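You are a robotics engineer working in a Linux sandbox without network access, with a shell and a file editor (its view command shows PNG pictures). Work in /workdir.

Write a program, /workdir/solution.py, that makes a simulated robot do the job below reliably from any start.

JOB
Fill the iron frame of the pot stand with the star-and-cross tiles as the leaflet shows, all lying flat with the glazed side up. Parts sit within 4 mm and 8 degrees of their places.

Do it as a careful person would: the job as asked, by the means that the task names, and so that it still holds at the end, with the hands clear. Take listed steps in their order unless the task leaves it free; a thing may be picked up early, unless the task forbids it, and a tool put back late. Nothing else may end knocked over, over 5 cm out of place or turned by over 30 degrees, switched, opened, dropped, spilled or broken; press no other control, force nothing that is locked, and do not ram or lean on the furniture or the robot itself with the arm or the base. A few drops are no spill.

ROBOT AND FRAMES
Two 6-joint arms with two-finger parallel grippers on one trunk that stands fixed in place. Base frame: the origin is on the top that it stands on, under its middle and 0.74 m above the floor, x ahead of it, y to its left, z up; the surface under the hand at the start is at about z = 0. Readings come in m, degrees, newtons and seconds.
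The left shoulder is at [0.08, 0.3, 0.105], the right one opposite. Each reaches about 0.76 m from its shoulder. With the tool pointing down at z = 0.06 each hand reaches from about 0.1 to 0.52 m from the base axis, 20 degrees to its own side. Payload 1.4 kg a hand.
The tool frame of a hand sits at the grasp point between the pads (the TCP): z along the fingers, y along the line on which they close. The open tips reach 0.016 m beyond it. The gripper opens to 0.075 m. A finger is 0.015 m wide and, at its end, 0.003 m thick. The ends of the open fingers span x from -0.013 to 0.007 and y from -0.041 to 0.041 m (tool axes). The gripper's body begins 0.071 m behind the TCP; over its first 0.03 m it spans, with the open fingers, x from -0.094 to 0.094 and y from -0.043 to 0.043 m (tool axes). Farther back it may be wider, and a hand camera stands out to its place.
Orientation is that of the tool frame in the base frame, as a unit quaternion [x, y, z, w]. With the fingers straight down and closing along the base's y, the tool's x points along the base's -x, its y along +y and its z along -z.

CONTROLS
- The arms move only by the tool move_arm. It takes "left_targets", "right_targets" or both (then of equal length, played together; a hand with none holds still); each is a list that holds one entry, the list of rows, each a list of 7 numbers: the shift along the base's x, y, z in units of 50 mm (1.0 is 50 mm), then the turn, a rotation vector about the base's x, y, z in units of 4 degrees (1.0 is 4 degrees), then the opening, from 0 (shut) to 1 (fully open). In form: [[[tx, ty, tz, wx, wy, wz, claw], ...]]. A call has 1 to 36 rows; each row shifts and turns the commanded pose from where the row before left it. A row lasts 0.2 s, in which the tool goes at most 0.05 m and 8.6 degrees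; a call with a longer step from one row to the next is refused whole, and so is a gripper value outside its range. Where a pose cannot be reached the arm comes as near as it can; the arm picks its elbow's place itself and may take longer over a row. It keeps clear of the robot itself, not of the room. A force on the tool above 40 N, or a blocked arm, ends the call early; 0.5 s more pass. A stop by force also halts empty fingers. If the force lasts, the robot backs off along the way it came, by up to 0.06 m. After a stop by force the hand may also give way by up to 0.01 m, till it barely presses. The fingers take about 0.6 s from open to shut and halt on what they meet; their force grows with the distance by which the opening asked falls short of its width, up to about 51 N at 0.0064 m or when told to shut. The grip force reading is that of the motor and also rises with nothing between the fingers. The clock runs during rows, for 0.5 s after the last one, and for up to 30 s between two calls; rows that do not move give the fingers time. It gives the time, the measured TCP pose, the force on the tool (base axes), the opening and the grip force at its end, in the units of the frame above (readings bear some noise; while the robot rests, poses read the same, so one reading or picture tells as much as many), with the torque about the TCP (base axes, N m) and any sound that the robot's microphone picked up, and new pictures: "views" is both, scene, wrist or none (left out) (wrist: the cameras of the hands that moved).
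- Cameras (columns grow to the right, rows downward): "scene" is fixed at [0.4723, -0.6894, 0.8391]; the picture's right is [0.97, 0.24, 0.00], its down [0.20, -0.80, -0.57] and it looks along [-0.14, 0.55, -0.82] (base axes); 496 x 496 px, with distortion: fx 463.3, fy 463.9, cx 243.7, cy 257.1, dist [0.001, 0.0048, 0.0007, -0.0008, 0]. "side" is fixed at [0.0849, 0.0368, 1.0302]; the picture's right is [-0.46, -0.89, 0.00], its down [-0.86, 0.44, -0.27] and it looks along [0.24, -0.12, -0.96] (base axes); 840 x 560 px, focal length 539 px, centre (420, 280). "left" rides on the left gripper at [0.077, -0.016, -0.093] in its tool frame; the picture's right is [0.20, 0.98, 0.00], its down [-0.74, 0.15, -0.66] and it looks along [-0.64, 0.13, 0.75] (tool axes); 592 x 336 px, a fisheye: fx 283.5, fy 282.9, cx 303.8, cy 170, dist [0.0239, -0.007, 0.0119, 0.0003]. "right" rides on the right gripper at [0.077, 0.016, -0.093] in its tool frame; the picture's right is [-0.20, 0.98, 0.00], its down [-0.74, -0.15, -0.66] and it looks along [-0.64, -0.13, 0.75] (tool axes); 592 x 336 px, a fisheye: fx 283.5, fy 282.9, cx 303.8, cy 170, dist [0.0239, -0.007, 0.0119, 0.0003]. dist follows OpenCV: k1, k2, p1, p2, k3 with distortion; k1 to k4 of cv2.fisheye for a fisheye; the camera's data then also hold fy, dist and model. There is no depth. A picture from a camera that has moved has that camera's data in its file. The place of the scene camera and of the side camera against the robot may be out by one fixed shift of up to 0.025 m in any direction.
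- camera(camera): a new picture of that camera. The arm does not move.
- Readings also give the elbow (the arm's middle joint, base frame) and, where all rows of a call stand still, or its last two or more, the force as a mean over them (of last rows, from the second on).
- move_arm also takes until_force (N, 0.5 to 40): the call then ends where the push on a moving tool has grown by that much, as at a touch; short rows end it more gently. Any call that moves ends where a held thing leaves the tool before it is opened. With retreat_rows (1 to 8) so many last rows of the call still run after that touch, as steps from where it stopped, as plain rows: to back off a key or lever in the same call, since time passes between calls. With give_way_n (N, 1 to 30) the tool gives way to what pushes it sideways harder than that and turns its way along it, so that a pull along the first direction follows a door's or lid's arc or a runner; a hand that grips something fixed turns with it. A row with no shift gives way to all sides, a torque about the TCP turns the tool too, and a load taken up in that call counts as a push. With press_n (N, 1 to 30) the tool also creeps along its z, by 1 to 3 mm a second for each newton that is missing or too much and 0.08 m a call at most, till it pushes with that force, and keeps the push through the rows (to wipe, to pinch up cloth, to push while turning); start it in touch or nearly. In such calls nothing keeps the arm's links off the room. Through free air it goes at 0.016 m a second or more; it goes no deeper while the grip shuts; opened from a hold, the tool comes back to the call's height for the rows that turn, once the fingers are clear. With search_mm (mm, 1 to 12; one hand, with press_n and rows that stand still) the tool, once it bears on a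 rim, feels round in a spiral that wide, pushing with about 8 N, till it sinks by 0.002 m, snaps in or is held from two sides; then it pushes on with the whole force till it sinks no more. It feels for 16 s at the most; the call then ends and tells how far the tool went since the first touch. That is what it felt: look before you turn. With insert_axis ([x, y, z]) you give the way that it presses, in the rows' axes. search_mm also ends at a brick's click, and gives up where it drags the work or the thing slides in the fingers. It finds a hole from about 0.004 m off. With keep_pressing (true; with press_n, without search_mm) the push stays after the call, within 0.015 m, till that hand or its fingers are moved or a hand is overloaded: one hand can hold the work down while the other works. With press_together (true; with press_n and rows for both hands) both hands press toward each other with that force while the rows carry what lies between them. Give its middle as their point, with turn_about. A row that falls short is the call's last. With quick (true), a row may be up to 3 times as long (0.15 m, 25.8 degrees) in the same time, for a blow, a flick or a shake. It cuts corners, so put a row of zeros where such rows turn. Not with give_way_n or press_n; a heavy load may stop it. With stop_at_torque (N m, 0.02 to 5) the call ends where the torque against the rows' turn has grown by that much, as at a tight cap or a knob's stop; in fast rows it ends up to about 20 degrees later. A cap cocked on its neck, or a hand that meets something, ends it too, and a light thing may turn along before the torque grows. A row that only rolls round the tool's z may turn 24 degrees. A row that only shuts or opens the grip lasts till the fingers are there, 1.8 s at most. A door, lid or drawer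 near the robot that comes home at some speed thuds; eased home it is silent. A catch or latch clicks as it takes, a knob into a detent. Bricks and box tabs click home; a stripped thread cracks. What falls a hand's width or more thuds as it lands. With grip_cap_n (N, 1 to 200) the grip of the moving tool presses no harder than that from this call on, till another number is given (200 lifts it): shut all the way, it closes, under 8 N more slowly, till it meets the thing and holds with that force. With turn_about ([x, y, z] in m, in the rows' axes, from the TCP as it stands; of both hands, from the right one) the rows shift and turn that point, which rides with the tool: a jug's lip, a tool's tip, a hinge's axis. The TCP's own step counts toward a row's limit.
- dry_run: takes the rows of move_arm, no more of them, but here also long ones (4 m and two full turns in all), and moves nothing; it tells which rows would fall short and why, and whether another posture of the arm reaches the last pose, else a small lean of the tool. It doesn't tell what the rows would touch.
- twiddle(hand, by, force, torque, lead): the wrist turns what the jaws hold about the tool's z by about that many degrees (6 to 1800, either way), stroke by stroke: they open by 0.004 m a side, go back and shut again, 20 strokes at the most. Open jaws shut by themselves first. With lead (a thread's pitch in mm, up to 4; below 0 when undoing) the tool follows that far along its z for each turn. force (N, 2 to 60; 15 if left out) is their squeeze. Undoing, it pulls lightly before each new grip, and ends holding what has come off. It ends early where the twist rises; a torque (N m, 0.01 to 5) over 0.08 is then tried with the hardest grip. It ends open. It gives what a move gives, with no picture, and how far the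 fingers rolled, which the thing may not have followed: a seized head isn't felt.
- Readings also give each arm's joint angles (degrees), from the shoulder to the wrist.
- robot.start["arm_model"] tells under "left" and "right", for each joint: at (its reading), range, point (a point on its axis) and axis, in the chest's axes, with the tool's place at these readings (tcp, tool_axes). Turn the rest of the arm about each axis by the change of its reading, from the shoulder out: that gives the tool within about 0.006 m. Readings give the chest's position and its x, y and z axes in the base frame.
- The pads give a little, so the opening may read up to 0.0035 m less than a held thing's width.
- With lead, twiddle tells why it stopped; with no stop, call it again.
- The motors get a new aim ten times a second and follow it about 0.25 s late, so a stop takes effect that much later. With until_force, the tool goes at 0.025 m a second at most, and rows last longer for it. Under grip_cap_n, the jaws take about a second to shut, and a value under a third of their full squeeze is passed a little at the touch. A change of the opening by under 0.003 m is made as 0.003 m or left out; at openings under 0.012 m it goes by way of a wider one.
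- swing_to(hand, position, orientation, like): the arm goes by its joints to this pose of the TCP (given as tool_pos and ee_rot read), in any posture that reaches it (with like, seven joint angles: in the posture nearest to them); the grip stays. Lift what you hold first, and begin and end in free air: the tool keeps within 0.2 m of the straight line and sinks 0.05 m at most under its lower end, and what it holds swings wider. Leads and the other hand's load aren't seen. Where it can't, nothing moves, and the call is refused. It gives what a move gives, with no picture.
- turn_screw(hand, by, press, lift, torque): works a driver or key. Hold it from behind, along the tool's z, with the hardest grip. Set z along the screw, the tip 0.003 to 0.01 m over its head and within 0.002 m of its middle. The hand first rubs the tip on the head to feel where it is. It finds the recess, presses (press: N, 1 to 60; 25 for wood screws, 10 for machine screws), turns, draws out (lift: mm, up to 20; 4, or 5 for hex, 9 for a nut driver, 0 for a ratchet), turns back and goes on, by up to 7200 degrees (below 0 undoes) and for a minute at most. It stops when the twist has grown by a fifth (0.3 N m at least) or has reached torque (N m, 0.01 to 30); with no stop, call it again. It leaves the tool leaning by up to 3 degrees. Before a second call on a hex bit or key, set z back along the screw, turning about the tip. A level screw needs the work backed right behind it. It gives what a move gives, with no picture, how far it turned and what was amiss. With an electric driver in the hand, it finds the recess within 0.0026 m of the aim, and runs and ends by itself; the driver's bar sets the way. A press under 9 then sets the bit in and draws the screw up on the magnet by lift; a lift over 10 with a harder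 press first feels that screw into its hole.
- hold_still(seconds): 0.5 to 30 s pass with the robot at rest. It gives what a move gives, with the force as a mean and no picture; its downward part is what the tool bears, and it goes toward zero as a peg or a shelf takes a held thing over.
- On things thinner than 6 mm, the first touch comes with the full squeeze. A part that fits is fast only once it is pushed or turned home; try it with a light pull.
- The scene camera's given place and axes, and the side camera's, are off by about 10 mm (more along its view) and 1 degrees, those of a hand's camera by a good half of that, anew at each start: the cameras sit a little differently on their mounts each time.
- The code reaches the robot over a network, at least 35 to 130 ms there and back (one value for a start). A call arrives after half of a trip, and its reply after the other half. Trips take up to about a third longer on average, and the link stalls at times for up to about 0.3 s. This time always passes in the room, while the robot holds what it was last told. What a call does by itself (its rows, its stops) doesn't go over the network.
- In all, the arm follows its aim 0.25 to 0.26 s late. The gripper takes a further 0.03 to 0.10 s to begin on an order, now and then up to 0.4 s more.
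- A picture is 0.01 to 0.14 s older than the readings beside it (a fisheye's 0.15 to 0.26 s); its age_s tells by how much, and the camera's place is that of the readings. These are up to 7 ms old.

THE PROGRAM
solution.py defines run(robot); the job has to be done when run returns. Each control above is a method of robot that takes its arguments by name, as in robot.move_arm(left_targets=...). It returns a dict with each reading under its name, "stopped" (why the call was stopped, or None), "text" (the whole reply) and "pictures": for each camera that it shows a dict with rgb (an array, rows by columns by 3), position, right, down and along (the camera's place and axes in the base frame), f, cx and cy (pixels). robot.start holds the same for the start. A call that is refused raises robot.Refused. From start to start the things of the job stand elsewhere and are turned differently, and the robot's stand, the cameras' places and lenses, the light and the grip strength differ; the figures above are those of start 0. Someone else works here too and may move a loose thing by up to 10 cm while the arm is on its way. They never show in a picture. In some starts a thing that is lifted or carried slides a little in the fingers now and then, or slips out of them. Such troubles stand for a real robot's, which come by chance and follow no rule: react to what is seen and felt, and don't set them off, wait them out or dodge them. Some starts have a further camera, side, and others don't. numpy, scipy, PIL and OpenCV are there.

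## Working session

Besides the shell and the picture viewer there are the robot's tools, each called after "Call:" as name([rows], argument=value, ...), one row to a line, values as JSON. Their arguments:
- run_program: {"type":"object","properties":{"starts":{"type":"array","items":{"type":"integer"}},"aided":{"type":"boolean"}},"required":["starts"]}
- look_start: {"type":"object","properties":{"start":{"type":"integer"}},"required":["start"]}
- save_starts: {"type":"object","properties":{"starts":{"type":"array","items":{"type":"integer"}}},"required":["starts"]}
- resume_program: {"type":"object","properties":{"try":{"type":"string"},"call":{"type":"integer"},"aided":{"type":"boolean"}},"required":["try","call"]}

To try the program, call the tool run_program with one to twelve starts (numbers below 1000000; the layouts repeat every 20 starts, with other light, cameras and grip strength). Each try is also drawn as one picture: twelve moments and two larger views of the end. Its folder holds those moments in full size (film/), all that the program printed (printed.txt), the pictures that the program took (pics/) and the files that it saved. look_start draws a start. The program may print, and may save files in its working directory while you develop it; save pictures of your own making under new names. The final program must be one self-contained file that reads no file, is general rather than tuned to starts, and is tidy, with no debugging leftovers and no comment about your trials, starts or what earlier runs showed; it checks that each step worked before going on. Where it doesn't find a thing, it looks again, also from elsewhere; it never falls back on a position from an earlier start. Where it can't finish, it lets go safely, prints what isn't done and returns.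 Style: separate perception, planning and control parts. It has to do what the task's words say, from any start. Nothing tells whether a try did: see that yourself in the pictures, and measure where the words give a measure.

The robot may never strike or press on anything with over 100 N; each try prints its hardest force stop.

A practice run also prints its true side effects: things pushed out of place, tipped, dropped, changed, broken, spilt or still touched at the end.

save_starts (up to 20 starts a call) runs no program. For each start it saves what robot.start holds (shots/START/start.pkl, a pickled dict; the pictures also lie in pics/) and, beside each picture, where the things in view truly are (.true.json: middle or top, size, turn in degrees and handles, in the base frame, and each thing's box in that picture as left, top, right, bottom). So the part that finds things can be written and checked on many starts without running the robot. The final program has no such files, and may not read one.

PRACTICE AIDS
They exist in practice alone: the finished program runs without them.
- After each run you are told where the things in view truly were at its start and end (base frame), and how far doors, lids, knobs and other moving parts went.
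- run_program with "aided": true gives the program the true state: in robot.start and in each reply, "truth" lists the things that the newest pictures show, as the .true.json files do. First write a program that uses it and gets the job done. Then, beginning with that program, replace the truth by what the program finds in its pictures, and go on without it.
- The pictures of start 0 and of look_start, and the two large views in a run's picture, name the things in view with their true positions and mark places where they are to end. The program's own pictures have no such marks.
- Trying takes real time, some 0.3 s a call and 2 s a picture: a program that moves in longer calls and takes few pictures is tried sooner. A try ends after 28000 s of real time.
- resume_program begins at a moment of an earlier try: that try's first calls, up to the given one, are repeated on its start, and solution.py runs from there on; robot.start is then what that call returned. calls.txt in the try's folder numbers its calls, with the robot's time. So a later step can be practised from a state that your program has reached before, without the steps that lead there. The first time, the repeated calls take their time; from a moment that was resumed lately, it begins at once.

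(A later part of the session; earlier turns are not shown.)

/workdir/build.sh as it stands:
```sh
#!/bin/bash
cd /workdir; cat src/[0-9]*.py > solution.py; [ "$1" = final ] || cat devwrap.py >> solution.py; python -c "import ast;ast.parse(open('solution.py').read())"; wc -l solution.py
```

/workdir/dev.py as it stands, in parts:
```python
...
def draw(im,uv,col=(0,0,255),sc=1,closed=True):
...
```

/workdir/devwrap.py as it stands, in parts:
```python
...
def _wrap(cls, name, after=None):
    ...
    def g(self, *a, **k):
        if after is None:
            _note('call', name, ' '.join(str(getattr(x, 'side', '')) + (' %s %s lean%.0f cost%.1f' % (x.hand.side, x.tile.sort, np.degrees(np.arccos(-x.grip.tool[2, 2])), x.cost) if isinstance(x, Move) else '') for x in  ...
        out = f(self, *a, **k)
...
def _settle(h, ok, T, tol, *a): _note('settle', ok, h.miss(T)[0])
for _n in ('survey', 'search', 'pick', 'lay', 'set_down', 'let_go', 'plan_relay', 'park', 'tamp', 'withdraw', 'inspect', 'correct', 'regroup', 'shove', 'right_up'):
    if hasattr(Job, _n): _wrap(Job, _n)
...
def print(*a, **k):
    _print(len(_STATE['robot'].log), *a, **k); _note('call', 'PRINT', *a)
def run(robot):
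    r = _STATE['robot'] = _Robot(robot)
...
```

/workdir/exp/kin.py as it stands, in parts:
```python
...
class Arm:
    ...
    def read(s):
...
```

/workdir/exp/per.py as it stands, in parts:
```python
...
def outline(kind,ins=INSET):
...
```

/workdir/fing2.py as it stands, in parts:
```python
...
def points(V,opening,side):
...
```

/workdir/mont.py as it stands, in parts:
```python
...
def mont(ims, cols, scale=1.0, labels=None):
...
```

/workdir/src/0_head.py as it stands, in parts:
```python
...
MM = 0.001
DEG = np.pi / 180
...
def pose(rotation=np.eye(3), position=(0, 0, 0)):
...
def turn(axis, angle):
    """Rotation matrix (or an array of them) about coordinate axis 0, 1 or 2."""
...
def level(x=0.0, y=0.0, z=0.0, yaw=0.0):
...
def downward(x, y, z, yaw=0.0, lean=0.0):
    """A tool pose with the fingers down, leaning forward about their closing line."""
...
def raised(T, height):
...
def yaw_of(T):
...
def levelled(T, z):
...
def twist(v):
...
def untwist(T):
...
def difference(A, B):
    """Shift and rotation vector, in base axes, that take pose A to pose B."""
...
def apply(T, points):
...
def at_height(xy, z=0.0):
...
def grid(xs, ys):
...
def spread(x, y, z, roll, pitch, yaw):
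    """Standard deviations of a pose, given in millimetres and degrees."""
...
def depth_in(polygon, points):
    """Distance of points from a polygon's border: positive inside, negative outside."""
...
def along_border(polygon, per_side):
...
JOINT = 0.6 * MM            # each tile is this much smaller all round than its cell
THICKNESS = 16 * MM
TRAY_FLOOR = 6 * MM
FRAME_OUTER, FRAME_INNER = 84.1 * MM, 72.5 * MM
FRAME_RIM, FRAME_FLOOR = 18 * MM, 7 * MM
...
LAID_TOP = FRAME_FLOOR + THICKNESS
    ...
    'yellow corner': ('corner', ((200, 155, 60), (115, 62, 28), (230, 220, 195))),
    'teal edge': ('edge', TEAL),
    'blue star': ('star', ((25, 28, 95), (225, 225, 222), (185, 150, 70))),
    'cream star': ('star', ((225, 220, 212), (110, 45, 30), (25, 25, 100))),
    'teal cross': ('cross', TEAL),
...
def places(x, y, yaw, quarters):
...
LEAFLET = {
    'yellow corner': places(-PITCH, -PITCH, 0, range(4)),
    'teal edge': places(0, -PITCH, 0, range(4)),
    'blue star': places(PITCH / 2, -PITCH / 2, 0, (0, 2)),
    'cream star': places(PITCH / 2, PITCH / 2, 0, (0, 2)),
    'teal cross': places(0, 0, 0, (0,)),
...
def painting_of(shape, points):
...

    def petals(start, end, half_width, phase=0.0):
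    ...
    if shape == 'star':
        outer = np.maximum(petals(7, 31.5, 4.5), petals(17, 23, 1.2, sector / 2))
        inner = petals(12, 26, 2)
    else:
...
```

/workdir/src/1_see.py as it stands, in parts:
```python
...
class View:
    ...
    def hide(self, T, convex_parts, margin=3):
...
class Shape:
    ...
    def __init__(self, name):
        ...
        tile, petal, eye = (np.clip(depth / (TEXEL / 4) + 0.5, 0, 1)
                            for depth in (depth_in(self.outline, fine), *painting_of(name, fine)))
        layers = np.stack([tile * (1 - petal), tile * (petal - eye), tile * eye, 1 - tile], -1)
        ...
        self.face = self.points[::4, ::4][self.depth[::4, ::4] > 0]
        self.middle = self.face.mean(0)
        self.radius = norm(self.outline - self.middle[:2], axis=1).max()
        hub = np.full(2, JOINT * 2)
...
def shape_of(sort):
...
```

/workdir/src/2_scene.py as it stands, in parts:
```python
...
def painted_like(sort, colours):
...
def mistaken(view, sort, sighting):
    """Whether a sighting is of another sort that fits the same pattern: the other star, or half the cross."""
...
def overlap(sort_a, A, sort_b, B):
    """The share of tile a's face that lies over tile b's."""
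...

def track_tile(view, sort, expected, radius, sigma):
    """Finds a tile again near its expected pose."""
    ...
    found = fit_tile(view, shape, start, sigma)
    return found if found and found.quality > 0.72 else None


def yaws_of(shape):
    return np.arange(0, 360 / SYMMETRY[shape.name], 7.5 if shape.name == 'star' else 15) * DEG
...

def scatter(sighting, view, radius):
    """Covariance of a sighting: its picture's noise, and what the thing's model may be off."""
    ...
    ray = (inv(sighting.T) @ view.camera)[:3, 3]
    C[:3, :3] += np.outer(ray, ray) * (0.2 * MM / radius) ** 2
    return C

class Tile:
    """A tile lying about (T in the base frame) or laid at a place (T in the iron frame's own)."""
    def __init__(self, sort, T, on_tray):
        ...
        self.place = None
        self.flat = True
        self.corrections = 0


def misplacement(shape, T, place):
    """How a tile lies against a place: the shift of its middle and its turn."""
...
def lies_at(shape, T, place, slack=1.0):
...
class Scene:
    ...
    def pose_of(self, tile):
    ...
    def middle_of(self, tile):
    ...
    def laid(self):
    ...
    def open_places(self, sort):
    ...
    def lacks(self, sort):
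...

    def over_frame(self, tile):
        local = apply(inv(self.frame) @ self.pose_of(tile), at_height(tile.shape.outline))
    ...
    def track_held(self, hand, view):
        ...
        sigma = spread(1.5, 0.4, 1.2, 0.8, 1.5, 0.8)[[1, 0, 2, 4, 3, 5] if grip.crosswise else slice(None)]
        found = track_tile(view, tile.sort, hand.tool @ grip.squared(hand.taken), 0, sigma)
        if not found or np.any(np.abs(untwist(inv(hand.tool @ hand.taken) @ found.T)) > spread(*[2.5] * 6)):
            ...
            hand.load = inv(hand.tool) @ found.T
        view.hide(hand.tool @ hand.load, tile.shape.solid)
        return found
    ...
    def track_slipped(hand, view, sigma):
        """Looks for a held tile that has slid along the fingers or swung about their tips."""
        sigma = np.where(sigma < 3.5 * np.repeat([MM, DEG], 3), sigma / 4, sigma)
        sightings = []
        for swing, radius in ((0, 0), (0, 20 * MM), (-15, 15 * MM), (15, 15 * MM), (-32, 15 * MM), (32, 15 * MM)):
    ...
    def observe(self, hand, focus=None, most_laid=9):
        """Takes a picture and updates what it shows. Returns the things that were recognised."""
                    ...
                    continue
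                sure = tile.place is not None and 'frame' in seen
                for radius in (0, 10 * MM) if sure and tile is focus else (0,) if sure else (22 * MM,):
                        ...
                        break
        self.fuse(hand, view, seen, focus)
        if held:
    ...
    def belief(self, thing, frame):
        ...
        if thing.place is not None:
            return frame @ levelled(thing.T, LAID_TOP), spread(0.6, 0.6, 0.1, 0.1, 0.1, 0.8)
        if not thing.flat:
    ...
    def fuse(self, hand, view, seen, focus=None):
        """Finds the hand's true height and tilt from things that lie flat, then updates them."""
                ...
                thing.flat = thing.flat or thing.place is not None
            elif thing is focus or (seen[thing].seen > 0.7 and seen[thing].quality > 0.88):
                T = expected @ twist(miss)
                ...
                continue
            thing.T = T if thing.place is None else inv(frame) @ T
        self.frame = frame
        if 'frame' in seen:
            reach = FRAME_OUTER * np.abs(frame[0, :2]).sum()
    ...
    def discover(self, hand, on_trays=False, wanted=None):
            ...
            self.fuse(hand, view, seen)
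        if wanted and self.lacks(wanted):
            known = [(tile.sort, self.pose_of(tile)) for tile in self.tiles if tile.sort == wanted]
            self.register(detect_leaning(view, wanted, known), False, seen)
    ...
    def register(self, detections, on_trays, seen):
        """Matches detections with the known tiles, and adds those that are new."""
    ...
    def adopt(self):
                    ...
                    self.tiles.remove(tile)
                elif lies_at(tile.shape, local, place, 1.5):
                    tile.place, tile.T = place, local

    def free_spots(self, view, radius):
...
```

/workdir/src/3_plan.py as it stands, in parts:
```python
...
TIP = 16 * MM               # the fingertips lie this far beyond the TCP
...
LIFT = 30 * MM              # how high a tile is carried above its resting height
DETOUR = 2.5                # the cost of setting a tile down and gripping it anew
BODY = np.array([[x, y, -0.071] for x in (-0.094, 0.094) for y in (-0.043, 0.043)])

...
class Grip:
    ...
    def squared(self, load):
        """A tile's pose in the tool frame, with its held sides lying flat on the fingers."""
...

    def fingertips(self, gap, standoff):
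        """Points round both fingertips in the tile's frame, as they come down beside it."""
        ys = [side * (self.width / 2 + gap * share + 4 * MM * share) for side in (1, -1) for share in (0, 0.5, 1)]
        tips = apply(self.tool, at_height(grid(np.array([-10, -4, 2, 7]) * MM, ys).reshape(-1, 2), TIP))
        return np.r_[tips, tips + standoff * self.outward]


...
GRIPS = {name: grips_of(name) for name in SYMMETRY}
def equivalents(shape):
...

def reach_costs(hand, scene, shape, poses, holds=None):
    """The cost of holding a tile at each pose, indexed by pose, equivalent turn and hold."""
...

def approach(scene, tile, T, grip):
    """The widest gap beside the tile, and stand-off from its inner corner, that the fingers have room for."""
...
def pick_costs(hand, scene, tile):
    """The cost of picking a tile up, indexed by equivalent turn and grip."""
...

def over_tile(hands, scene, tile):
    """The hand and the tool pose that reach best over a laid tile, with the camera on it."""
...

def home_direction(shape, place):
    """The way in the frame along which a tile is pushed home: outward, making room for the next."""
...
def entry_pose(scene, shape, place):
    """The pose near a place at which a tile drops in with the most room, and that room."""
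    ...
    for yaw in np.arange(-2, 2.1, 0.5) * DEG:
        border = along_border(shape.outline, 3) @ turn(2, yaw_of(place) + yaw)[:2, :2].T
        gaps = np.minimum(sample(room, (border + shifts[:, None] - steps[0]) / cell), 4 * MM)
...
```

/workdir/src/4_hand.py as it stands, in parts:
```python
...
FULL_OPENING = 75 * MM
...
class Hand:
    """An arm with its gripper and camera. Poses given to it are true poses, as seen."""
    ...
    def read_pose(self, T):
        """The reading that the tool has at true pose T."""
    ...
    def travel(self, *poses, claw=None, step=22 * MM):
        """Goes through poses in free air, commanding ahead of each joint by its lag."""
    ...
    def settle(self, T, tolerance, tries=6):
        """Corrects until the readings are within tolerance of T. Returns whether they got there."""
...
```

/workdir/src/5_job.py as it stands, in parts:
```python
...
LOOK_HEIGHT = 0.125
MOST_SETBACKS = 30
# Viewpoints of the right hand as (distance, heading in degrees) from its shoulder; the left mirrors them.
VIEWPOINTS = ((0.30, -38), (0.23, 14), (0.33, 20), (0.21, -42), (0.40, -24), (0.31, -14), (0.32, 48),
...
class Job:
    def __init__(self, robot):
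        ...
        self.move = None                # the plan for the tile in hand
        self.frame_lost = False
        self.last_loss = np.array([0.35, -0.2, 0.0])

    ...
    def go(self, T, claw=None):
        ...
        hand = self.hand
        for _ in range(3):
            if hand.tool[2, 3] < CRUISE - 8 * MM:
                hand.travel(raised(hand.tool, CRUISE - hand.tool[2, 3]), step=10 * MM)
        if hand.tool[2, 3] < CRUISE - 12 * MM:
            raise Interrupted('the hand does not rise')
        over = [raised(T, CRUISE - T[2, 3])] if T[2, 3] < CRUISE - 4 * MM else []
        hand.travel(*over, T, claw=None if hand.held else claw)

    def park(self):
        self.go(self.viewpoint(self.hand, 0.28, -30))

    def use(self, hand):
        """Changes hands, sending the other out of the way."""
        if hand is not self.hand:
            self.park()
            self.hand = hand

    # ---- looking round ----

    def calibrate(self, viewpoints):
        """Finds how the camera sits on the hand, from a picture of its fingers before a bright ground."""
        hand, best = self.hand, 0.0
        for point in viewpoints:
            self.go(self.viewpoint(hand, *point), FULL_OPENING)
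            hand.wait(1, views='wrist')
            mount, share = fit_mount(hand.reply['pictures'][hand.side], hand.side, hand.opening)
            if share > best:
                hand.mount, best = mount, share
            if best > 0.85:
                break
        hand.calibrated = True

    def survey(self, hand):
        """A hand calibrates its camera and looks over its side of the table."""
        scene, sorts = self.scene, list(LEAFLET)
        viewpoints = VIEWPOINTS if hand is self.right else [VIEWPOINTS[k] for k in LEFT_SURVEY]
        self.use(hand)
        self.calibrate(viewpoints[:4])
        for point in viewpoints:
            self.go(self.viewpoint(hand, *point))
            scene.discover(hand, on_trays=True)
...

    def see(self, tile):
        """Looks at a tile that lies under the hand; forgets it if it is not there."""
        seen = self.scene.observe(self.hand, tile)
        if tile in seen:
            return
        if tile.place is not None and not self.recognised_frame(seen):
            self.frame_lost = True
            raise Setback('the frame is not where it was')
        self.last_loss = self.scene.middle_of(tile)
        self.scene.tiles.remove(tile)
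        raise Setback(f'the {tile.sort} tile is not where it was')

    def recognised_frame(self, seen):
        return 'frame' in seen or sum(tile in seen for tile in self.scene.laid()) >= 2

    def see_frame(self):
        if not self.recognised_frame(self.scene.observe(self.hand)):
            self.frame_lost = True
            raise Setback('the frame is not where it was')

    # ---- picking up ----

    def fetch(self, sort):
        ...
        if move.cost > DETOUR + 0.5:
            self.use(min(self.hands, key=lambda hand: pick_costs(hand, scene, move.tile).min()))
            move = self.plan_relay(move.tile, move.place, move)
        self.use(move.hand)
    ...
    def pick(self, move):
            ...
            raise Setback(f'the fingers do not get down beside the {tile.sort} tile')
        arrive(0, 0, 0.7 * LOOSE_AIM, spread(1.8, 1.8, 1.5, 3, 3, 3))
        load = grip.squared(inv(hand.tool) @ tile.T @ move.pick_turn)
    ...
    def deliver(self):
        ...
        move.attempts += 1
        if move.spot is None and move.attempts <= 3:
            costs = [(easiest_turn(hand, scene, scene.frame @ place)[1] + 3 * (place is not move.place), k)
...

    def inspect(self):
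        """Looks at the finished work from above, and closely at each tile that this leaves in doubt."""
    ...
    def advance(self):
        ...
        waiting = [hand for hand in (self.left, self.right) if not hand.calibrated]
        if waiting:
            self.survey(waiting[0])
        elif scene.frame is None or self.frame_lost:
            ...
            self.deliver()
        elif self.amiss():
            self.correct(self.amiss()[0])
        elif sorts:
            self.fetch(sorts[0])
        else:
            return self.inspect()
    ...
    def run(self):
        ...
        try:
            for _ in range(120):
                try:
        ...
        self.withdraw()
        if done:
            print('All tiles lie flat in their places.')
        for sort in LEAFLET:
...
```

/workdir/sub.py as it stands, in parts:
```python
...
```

```bash
cd /workdir && cp -r src src_bak2 && python - <<'E'
from sub import *
# --- kit appearance
sub('0',"THICKNESS = 16 * MM\n","BEVEL = 0.25 * MM           # and its glazed face smaller again by this\nTHICKNESS = 16 * MM\n")
sub('0',"np.maximum(petals(7, 31.5, 4.5), petals(17, 23, 1.2, sector / 2))\n        inner = petals(12, 26, 2)","np.maximum(petals(7.05, 31.7, 4.5), petals(17.1, 23.1, 1.2, sector / 2))\n        inner = petals(12.1, 26.1, 2)")
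sub('1',"(depth_in(self.outline, fine), *painting_of","(depth_in(self.outline, fine) - BEVEL, *painting_of")
sub('1',"        self.middle = self.face.mean(0)\n","        self.border = at_height(along_border(self.outline, 3))\n        self.middle = self.face.mean(0)\n")

# --- scene
sub('2','''def track_tile(view, sort, expected, radius, sigma):''','''def track_tile(view, sort, expected, radius, sigma, least_quality=0.72):''')
sub('2',"return found if found and found.quality > 0.72 else None","return found if found and found.quality > least_quality else None")
sub('2','''def yaws_of(shape):''','''def track_laid(view, sort, expected, search):
    """Finds a tile among its neighbours, which blur its borders: close to its pose a poor fit will do."""
    shape, sigma = shape_of(sort), spread(4, 4, 6, 4, 4, 5)
    found = track_tile(view, sort, expected, 0, sigma, 0.55)
    if found and found.quality < 0.72 and not lies_at(shape, inv(expected) @ found.T, np.eye(4), 1.5):
        found = None
    if search and not (found and found.quality > 0.8):
        other = track_tile(view, sort, expected, 12 * MM, sigma)
        found = max(filter(None, (found, other)), key=lambda sighting: sighting.quality, default=None)
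    return found


def yaws_of(shape):''')
sub('2',"""    C[:3, :3] += np.outer(ray, ray) * (0.2 * MM / radius) ** 2
""","""    C[:3, :3] += np.outer(ray, ray) * (0.2 * MM / radius / max(sighting.seen, 0.5) ** 1.5) ** 2
""")
sub('2',"""        self.flat = True
        self.corrections = 0
""","""        self.flat = True
        self.doubt = SURE       # how far a laid tile may be from T
        self.corrections = 0
""")
sub('2','''def scatter(sighting''','''SURE, JOSTLED, TOUCHED = 0.6 * MM, 1.5 * MM, 4 * MM


def scatter(sighting''')
sub('2','''    def over_frame(self, tile):''','''    def around(self, shape, T):
        """The laid tiles next to a shape at pose T in the frame, with their gaps to it, nearest first."""
        gaps = [(gap_between(shape, T, tile.shape, tile.T), tile) for tile in self.laid()]
        return sorted((pair for pair in gaps if pair[0] < 6 * MM), key=lambda pair: pair[0])

    def disturb(self, shape, T):
        for _, tile in self.around(shape, T):
            tile.doubt = max(tile.doubt, TOUCHED if tile.T is T else JOSTLED)

    def over_frame(self, tile):''')
sub('2','''def track_tile(view''','''def gap_between(a, A, b, B):
    """The least distance between two shapes' outlines; negative where they overlap."""
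    return -max(depth_in(b.outline, apply(inv(B) @ A, a.border)[:, :2]).max(),
                depth_in(a.outline, apply(inv(A) @ B, b.border)[:, :2]).max())


def track_tile(view''')
between('2',"        found = track_tile(view, tile.sort, hand.tool @ grip.squared(hand.taken), 0, sigma)","        view.hide(hand.tool @ hand.load, tile.shape.solid)","""        expected = grip.squared(hand.taken)
        found = track_tile(view, tile.sort, hand.tool @ expected, 0, sigma)
        if not found or np.any(np.abs(untwist(inv(hand.tool @ expected) @ found.T)) > spread(4, 4, 4, 4, 4, 4)):
            found, sigma = self.track_slipped(hand, view, sigma), None
        if found and sigma is None:
            hand.load = hand.taken = inv(hand.tool) @ found.T
        elif found:
            doubt, miss = np.diag(sigma ** 2), untwist(inv(hand.tool @ expected) @ found.T)
            hand.load = expected @ twist(doubt @ inv(doubt + scatter(found, view, tile.shape.radius)) @ miss)
""")
sub('2',"        sigma = np.where(sigma < 3.5 * np.repeat([MM, DEG], 3), sigma / 4, sigma)\n        sightings = []","        sigma, sightings = np.where(sigma > spread(*[1] * 6), 4 * sigma, sigma), []")
between('2',"                sure = tile.place is not None and 'frame' in seen","        self.fuse(hand, view, seen, focus)","""                if tile.place is not None and 'frame' in seen:
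                    found = track_laid(view, tile.sort, T, tile is focus or tile.doubt > SURE)
                else:
                    found = track_tile(view, tile.sort, T, 22 * MM, spread(4, 4, 6, 4, 4, 5),
                                       0.72 if tile is focus else 0.85)
                if found and not (tile.place is None and mistaken(view, tile.sort, found)):
                    seen[tile] = found
""")
sub('2',"spread(0.6, 0.6, 0.1, 0.1, 0.1, 0.8)","spread(0, 0, 0.1, 0.1, 0.1, 0) + thing.doubt / MM * spread(1, 1, 0, 0, 0, 1.3)")
sub('2',"            return frame @ levelled(thing.T, LAID_TOP), spread(0, 0, 0.1, 0.1, 0.1, 0) + thing.doubt / MM * spread(1, 1, 0, 0, 0, 1.3)","            doubt = thing.doubt / MM\n            return frame @ levelled(thing.T, LAID_TOP), spread(doubt, doubt, 0.1, 0.1, 0.1, 1.3 * doubt)")
sub('2',"elif thing is focus or (seen[thing].seen > 0.7 and seen[thing].quality > 0.88):","elif seen[thing].quality > (0.72 if thing is focus else 0.88 if seen[thing].seen > 0.7 else 1):")
sub('2',"""            thing.T = T if thing.place is None else inv(frame) @ T
""","""            thing.T = T if thing.place is None else inv(frame) @ T
            thing.doubt = max(SURE, np.sqrt((D - D @ inv(N + D) @ D)[:2, :2].trace() / 2))
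""")
sub('2',"""        if wanted and self.lacks(wanted):
""","""        if wanted and 'frame' in seen:
            for place in self.open_places(wanted):
                found = track_laid(view, wanted, self.frame @ place, False)
                if found and found.seen > 0.7 and found.quality > 0.65 and painted_like(wanted, found.colours):
                    self.register([(wanted, found)], False, seen)
        if wanted and self.lacks(wanted):
""")
sub('2',"""                elif lies_at(tile.shape, local, place, 1.5):
                    tile.place, tile.T = place, local
""","""                elif lies_at(tile.shape, local, place, 2):
                    tile.place, tile.T, tile.doubt = place, local, TOUCHED
""")

# --- planning
between('3',"def reach_costs","def approach",'''def tool_costs(hand, scene, tools, work_x):
    """The cost of working at each tool pose, at a point that lies work_x ahead of the robot."""
    joints = np.array([hand.chain.joints(hand.read_pose(raised(tools, height))) for height in (0, LIFT + 5 * MM)])
    margin = hand.chain.margin(joints).min(0)
    # Near a joint's limit there is no room to correct, and a nearly straight arm is unsteady.
    strain = 6 * np.maximum(0, 14 * DEG - margin) + 12 * np.maximum(0, 40 * DEG - joints[..., 2].min(0))
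    body = tools[..., :3, :3] @ BODY.T + tools[..., :3, 3:]
    free = (margin > 3.5 * DEG) & (body[..., 2, :].min(-1) > 35 * MM)
    # The leaflet stands right behind the work and leans away from it.
    foot = np.maximum(scene.far_side + 10 * MM, work_x + 45 * MM)
    overhang = (body[..., 0, :] - 0.6 * body[..., 2, :]).max(-1) - foot
    return np.where(free, strain + 100 * np.maximum(0, overhang + 10 * MM), np.inf)


def reach_costs(hand, scene, shape, poses, holds=None):
    """The cost of holding a tile at each pose, indexed by pose, equivalent turn and hold."""
    if holds is None:
        holds = np.array([grip.tool for grip in GRIPS[shape.name]])
    tools = poses[:, None, None] @ equivalents(shape)[:, None] @ holds
    return tool_costs(hand, scene, tools, poses[:, None, None, 0, 3])


def clearance(scene, tile, points):
    """How far points stay from the other tiles, the frame's walls and the table."""
    room = [points[:, 2].min()]
    for other in scene.tiles:
        local = apply(inv(scene.pose_of(other)), points)
        if other is not tile and norm(local[0]) < 0.12:
            room.append(np.maximum(-depth_in(other.shape.outline, local[:, :2]), local[:, 2]).min())
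    out = np.abs(apply(inv(scene.frame), points)[:, :2]).max(1)
    room.append(np.max([out - FRAME_OUTER, FRAME_INNER - out, points[:, 2] - FRAME_RIM], 0).min())
    return min(room)


def finger_room(scene, tile, T, grip, gap=3 * MM, standoff=0.0):
    return clearance(scene, tile, apply(T, grip.fingertips(gap, standoff)))


''')
sub('3','''    def fingertips(self, gap, standoff):
        """Points round both fingertips in the tile's frame, as they come down beside it."""
        ys = [side * (self.width / 2 + gap * share + 4 * MM * share) for side in (1, -1) for share in (0, 0.5, 1)]
        tips = apply(self.tool, at_height(grid(np.array([-10, -4, 2, 7]) * MM, ys).reshape(-1, 2), TIP))
        return np.r_[tips, tips + standoff * self.outward]
''','''    def sweep(self, gap):
        """Points round both fingertips in the tool frame, as they open by a gap on either side."""
        ys = [side * (self.width / 2 + (gap + 4 * MM) * share) for side in (1, -1) for share in (0, 0.5, 1)]
        return at_height(grid(np.array([-10, -4, 2, 7]) * MM, ys).reshape(-1, 2), TIP)

    def fingertips(self, gap, standoff):
        """The same in the tile's frame, as they come down beside it."""
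        tips = apply(self.tool, self.sweep(gap))
        return np.r_[tips, tips + standoff * self.outward]
''')
between('3',"def over_tile","def home_direction",'''def lookouts(hands, scene, shape, T):
    """Hands and tool poses from which to look closely at a tile in the frame, each from another side."""
    T, grips = scene.frame @ levelled(T, LAID_TOP), GRIPS[shape.name]
    costs = np.array([reach_costs(hand, scene, shape, T[None])[0] + [g.cost for g in grips] + 0.7 * h
                      for h, hand in enumerate(hands)])
    tools, chosen = raised(T, LIFT) @ equivalents(shape)[:, None] @ [grip.tool for grip in grips], []
    for h, k, g in sorted(np.argwhere(np.isfinite(costs)), key=lambda index: costs[tuple(index)]):
        if all(norm(difference(tools[k, g], tool)[3:]) > 40 * DEG for _, tool in chosen):
            chosen.append((hands[h], tools[k, g]))
    return chosen


''')
sub('3',"        border = along_border(shape.outline, 3) @ turn","        border = shape.border[:, :2] @ turn")
s=open('src/3_plan.py').read()
s=s.rstrip('\n')+'''


def release_height(hand, scene, T):
    """The least height over pose T at which the fingers can open clear of the walls and the laid tiles."""
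    tips = apply(scene.frame @ T @ inv(hand.load), hand.grip.sweep(5 * MM))
    heights = (height for height in np.arange(0, 14, 0.5) * MM
               if clearance(scene, None, tips + (0, 0, height)) > 1.2 * MM)
    return next(heights, 14 * MM)


def pushing_points(shape):
    """Corners at which a tile can be pushed, each with the way inward: a star's points, else the notches."""
    before, after = (np.roll(shape.outline, k, 0) - shape.outline for k in (1, -1))
    pointed = after[:, 0] * before[:, 1] > after[:, 1] * before[:, 0]
    halving = before / norm(before, axis=1)[:, None] + after / norm(after, axis=1)[:, None]
    inward = halving / (norm(halving, axis=1) * np.where(pointed, 1, -1))[:, None]
    chosen = pointed == (shape.name == 'star')
    return zip(shape.outline[chosen], inward[chosen])


def touching(shape, corner, inward, footprint):
    """Where a footprint comes to rest that is slid onto a star's point, or into another tile's notch."""
    cell, origin = 0.2 * MM, np.array([-30, -10]) * MM
    axes = np.array([inward, inward[::-1] * (-1, 1)])
    blocked = np.zeros((101, 200), np.uint8)
    for a, b in zip(shape.outline, np.roll(shape.outline, -1, 0)):
        swept = ((np.r_[a - footprint, b - footprint] - corner) @ axes.T - origin) / cell
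        cv2.fillConvexPoly(blocked, cv2.convexHull(swept.round().astype(np.int32)), 1)
    stops = blocked.argmax(1)
    row = 50 if shape.name == 'star' else stops.argmax()
    return corner + (origin + cell * np.array([stops[row], row])) @ axes


class Shove:
    """The shut fingers push a laid tile to a goal; their poses are given in the tile's frame."""

    def __init__(self, hand, tile, goal, start, touch):
        self.hand, self.tile, self.goal, self.start, self.touch = hand, tile, goal, start, touch


def best_shove(hands, scene, tile, away_from=None):
    """A way to push a tile home against the walls, and along them away from a place; or None."""
    shape, home = tile.shape, home_direction(tile.shape, tile.place)
    shift = (2.5 + 0.5 * min(tile.corrections, 3)) * MM * home
    if shape.name == 'edge' and away_from is not None:
        shift -= MM * np.sign(away_from[:3, 3]) * (1 - np.abs(home)) * (1, 1, 0)
    goal = level(*(tile.place[:3, 3] + shift), yaw_of(tile.T) - misplacement(shape, tile.T, tile.place)[1])
    T, options = scene.frame @ levelled(tile.T, LAID_TOP), []
    swings = np.radians([-90, 90] if shape.name == 'star' else [0, -45, 45, -68, 68, -90, 90])
    for (corner, inward), (h, hand) in itertools.product(pushing_points(shape), enumerate(hands)):
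        gain = (apply(inv(tile.T) @ goal, at_height(corner))[:2] - corner) @ inward
        point = apply(T, at_height(corner - 5 * MM * inward, -PROBE_DEPTH))
        heading = np.arctan2(*(point - hand.chain.base)[1::-1])
        for swing, lean in itertools.product(swings, np.radians([0, 8, 16, 24])):
            yaw = yaw_of(T) + np.arctan2(*-inward[::-1]) + swing
            R = turn(2, heading) @ turn(1, -lean) @ downward(0, 0, 0, yaw - heading)[:3, :3]
            cost = tool_costs(hand, scene, pose(R, point) @ level(z=-TIP), point[0])
            if gain > MM and np.isfinite(cost):
                cost += 0.7 * h + 2 * lean + 0.4 * swing ** 2 - 800 * gain
                options.append((cost, hand, corner, inward, pose(T[:3, :3].T @ R) @ level(z=-TIP)))
    for _, hand, corner, inward, tool in sorted(options, key=lambda option: option[0]):
        touch = level(*touching(shape, corner, inward, apply(tool, PROBE)[:, :2]), -PROBE_DEPTH) @ tool
        start = level(*-4.5 * MM * inward) @ touch
        if min(clearance(scene, tile, apply(at, PROBE)) for at in (T @ start, T @ touch)) > 2 * MM:
            return Shove(hand, tile, goal, start, touch)
    return None


'''
s=s.replace("BODY = np.array(","""PROBE_DEPTH = 8 * MM        # how far the shut fingers reach down a tile's side to push it
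PROBE = np.array([(x, y, z) for z, xs, half in ((16.5, (-6.5, 0, 6.7), 2.6), (8.5, (-13.4, -3, 7.1), 3.9))
                  for x in xs for y in (-half, half)]) * MM
BODY = np.array(""")
open('src/3_plan.py','w').write(s)

# --- job
between('5',"    def see(self, tile):","    # ---- picking up",'''    def see(self, tile):
        """Looks at a loose tile that lies under the hand; forgets it if it is not there."""
        if tile not in self.scene.observe(self.hand, tile):
            self.forget(tile)

    def forget(self, tile):
        self.last_loss = self.scene.middle_of(tile)
        self.scene.tiles.remove(tile)
        raise Setback(f'the {tile.sort} tile is not where it was')

    def see_frame(self, focus=None):
        """Looks at the frame under the hand, which is known by its border or by the tiles in it."""
        seen = self.scene.observe(self.hand, focus)
        if 'frame' not in seen and sum(tile in seen for tile in self.scene.laid()) < 2:
            self.frame_lost = True
            raise Setback('the frame is not where it was')
        return seen

    def by_readiness(self):
        return sorted(self.hands, key=lambda hand: hand is not self.hand)

''')
sub('5',"""            self.use(min(self.hands, key=lambda hand: pick_costs(hand, scene, move.tile).min()))
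""","""            middle = scene.middle_of(move.tile)
            self.use(min(self.hands, key=lambda hand: (pick_costs(hand, scene, move.tile).min(),
                                                       norm(middle - hand.chain.base))))
            self.go(self.viewpoint_on(self.hand, middle), FULL_OPENING)
            self.see(move.tile)
""")
sub('5',"spread(1.8, 1.8, 1.5, 3, 3, 3))","spread(1.8, 1.8, 1.8, 3, 3, 3))")
between('5',"        for _ in range(3):\n            entry = line_up()","    def inspect",'''        for _ in range(3):
            entry = line_up()
            if enters(entry):
                break
            scene.disturb(shape, place)
        else:
            self.wanted_room += 0.4 * MM
            raise Setback(f'the {tile.sort} tile does not go into its place')
        end = level(*2 * MM * home_direction(shape, place)) @ place if by_wall else entry
        seat = release_height(hand, scene, end @ spin)
        hand.travel(goal(entry, seat + MM), step=2 * MM)
        hand.settle(goal(entry, seat + 0.5 * MM), LOOSE_AIM, 2)
        if by_wall:
            hand.travel(goal(end, seat + 0.5 * MM), step=1.5 * MM)
            hand.settle(goal(end, seat + 0.5 * MM), 0.6 * LOOSE_AIM, 2)
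        tile.place, tile.flat, tile.corrections = place, True, 0
        tile.T = levelled(inv(scene.frame) @ hand.tool @ hand.load, LAID_TOP)
        scene.tiles.append(tile)
        scene.disturb(shape, tile.T)
        self.wanted_room, self.shoves_left = ROOM, SHOVES
        self.let_go(hand.grip)
        self.see_frame(tile)

    # ---- checking and correcting ----

    def amiss(self):
        """Laid tiles that call for a correction; one that has had some is judged more mildly."""
        done = not any(map(self.scene.open_places, LEAFLET))
        return [tile for tile in self.scene.laid() if tile.corrections < MOST_CORRECTIONS and not (
            tile.flat and lies_at(tile.shape, tile.T, tile.place, 1.25 if done or tile.corrections > 1 else 1))]

    def look_over(self, tile):
        """Looks closely at a laid tile, from other sides too if need be; forgets it if it is gone."""
        for hand, T in lookouts(self.by_readiness(), self.scene, tile.shape, tile.T)[:3]:
            self.use(hand)
            self.go(T, FULL_OPENING)
            if tile in self.see_frame(tile):
                tile.doubt = SURE
                return
        self.forget(tile)

    def correct(self, tile):
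        """Pushes a tile home or presses it down; takes it up again if it is too far out for that."""
        self.look_over(tile)
        if tile not in self.amiss():
            return
        scene = self.scene
        tile.corrections += 1
        shift, angle = misplacement(tile.shape, tile.T, tile.place)
        top = apply(tile.T, tile.shape.face)[:, 2].max() - LAID_TOP
        if top > THICKNESS - 2 * MM or norm(shift[:2]) > 15 * MM or abs(angle) > 25 * DEG or (
                top > 5 * MM and tile.corrections > 2):
            tile.T, tile.place, tile.on_tray = scene.pose_of(tile), None, False
            return
        if tile.flat or norm(shift[:2]) > 4 * MM:
            # A tile that is shut in is reached by way of the stars next to it.
            stars = [other for _, other in scene.around(tile.shape, tile.T) if other.shape.name == 'star']
            for pushed in [tile] + stars:
                if self.shove(best_shove(self.by_readiness(), scene, pushed)):
                    return
        self.tamp(tile)

    def make_room(self, sort):
        """Pushes aside a tile that narrows an open place of this sort. Returns whether there was one."""
        scene, shape = self.scene, shape_of(sort)
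        for place in scene.open_places(sort):
            if any(tile.doubt > MM for _, tile in scene.around(shape, place)):
                for hand, T in lookouts(self.by_readiness(), scene, shape, place)[:1]:
                    self.use(hand)
                    self.go(T, FULL_OPENING)
                    self.see_frame()
            if self.shoves_left and entry_pose(scene, shape, place)[1] < self.wanted_room:
                for gap, tile in scene.around(shape, place):
                    if gap < self.wanted_room + 0.2 * MM and self.shove(
                            best_shove(self.by_readiness(), scene, tile, place)):
                        self.shoves_left -= 1
                        return True
        return False

    def shove(self, shove):
        """Lowers the shut fingers beside a laid tile and pushes it along, if there is a way to."""
        if shove is None:
            return False
        hand, tile, scene = shove.hand, shove.tile, self.scene

        def start(height=0.0):
            return raised(scene.frame @ levelled(tile.T, LAID_TOP) @ shove.start, height)

        self.use(hand)
        self.go(start(LIFT), 0)
        self.see_frame(tile)
        hand.travel(start(PROBE_DEPTH + 5 * MM), step=8 * MM)
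        self.see_frame(tile)
        hand.settle(start(PROBE_DEPTH + 3 * MM), LOOSE_AIM, 4)
        hand.travel(start(), step=3 * MM)
        hand.settle(start(), 1.5 * LOOSE_AIM, 2)
        scene.disturb(tile.shape, tile.T)
        if hand.miss(start())[0][2] < -4.5 * MM:
            raise Setback(f'the fingers do not get down beside the {tile.sort} tile')
        end = scene.frame @ shove.goal @ shove.touch
        hand.travel(end, step=1.5 * MM)
        hand.settle(end, 0.7 * LOOSE_AIM, 2)
        hand.travel(start(), step=3 * MM)
        tile.T = level(*tile.place[:3, 3], yaw_of(shove.goal))
        self.go(raised(hand.tool, LIFT), FULL_OPENING)
        self.see_frame(tile)
        return True

    def tamp(self, tile):
        """Presses on a tile's highest part with the shut fingers, and draws it toward its place."""
        hand, scene = self.hand, self.scene
        face = tile.shape.face[depth_in(tile.shape.outline, tile.shape.face[:, :2]) > 3.5 * MM]
        face = apply(scene.pose_of(tile), face)
        point = face[(face[:, 2] - 0.03 * norm(face - scene.middle_of(tile), axis=1)).argmax()]
        T = pose(hand.tool[:3, :3], point) @ level(z=-TIP)
        shift = scene.frame[:3, :3] @ misplacement(tile.shape, tile.T, tile.place)[0]
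        hand.travel(raised(T, 8 * MM), claw=0, step=8 * MM)
        hand.settle(raised(T, 5 * MM), LOOSE_AIM, 3)
        scene.disturb(tile.shape, tile.T)
        pressed = raised(T, LAID_TOP - point[2] - 3 * MM)
        hand.travel(pressed, level(*-shift[:2]) @ pressed, step=2 * MM)
        self.look_over(tile)

''')
sub('5',"""        elif self.amiss():
            self.correct(self.amiss()[0])
        elif sorts:
            self.fetch(sorts[0])
""","""        elif unsure:
            self.look_over(unsure[0])
        elif self.amiss():
            self.correct(self.amiss()[0])
        elif sorts:
            if not self.make_room(sorts[0]):
                self.fetch(sorts[0])
""")
sub('5',"""        if waiting:
""","""        unsure = [tile for tile in scene.laid() if tile.doubt > JOSTLED]
        if waiting:
""")
sub('5',"MOST_SETBACKS = 30\n","ROOM = 0.9 * MM             # the room wanted all round a tile before it is brought to its place\nSHOVES = 5                  # the most pushes to make room for one tile\nMOST_CORRECTIONS = 6\nMOST_SETBACKS = 30\n")
sub('5',"        self.frame_lost = False\n        self.last_loss","        self.wanted_room, self.shoves_left = ROOM, SHOVES\n        self.frame_lost = False\n        self.last_loss")
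sub('5',"move.attempts <= 3","move.attempts <= 2")
sub('5',"for _ in range(120):","for _ in range(200):")
between('5',"        if done:\n            print('All","def run(robot)","""        good = [tile.sort for tile in self.scene.laid() if tile.flat and lies_at(tile.shape, tile.T, tile.place, 1.4)]
        for sort, sort_places in LEAFLET.items():
            if good.count(sort) < len(sort_places):
                print(f'Not done: {len(sort_places) - good.count(sort)} of {len(sort_places)} {sort} tiles.')
        if done and len(good) == sum(map(len, LEAFLET.values())):
            print('All tiles lie flat in their places.')


""")
s=open('devwrap.py').read()
s=s.replace("if isinstance(x, Move) else '')","if isinstance(x, Move) else ' %s %s %s' % (x.hand.side, x.tile.sort, np.sign(x.tile.place[:2, 3].round(3))) if isinstance(x, Shove) else getattr(x, 'sort', '') if isinstance(x, Tile) else '')").replace("'shove', 'right_up'","'shove', 'look_over'")
open('devwrap.py','w').write(s)
E
cat > t25.py <<'E'
from t8 import *
ims=[]
for s in (0,9,14,16):
    sc,r,lf=world(s); H=[Hand(r,'right'),Hand(r,'left')]
    sc.frame=sc.frame@level(yaw=-round(yaw_of(sc.frame)/(np.pi/2))*np.pi/2); sc.far_side=sc.frame[0,3]+FRAME_OUTER*np.abs(sc.frame[0,:2]).sum(); sc.tiles=[]
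    im=np.full((700,700,3),255,np.uint8); px=lambda P:P[:,:2]*(4000,-4000)+350
    for sort in list(LEAFLET)[:4]:
        for pl in LEAFLET[sort]:
            t=Tile(sort,pl,False); t.place=pl; sc.tiles.append(t)
            draw(im,px(apply(pl,at_height(t.shape.outline))),(0,0,0))
        if sort in ('teal edge','cream star'):
          for t in sc.tiles:
            if (sort=='cream star')!=(t.shape.name=='star'): continue
            for away in ([None] if t.shape.name!='edge' else [p for p in LEAFLET['blue star']+LEAFLET['cream star'] if norm(p[:2,3]-t.place[:2,3])<.06]):
                t0=time.time(); sh=best_shove(H,sc,t,away)
                if sh is None: print(s,'none',t.sort,t.place[:2,3]); continue
                for T,c in ((sh.start,(255,0,0)),(sh.touch,(0,0,255))):
                    P=apply(t.T@T,PROBE)[:,:2]; draw(im,px(cv2.convexHull(P.astype(np.float32))[:,0]),c)
                cv2.putText(im,'%s%d'%(sh.hand.side[0],round(np.degrees(np.arccos(-sh.touch[2,2])))),tuple(px(P.mean(0)[None])[0].astype(int)),0,.45,(0,128,0))
    print(time.time()-t0); ims.append(im)
cv2.imwrite('v/a.png',mont(ims,2))
E
python t25.py
```

```text
0.06581401824951172
0.0658113956451416
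0.03693699836730957
0.04024553298950195
```

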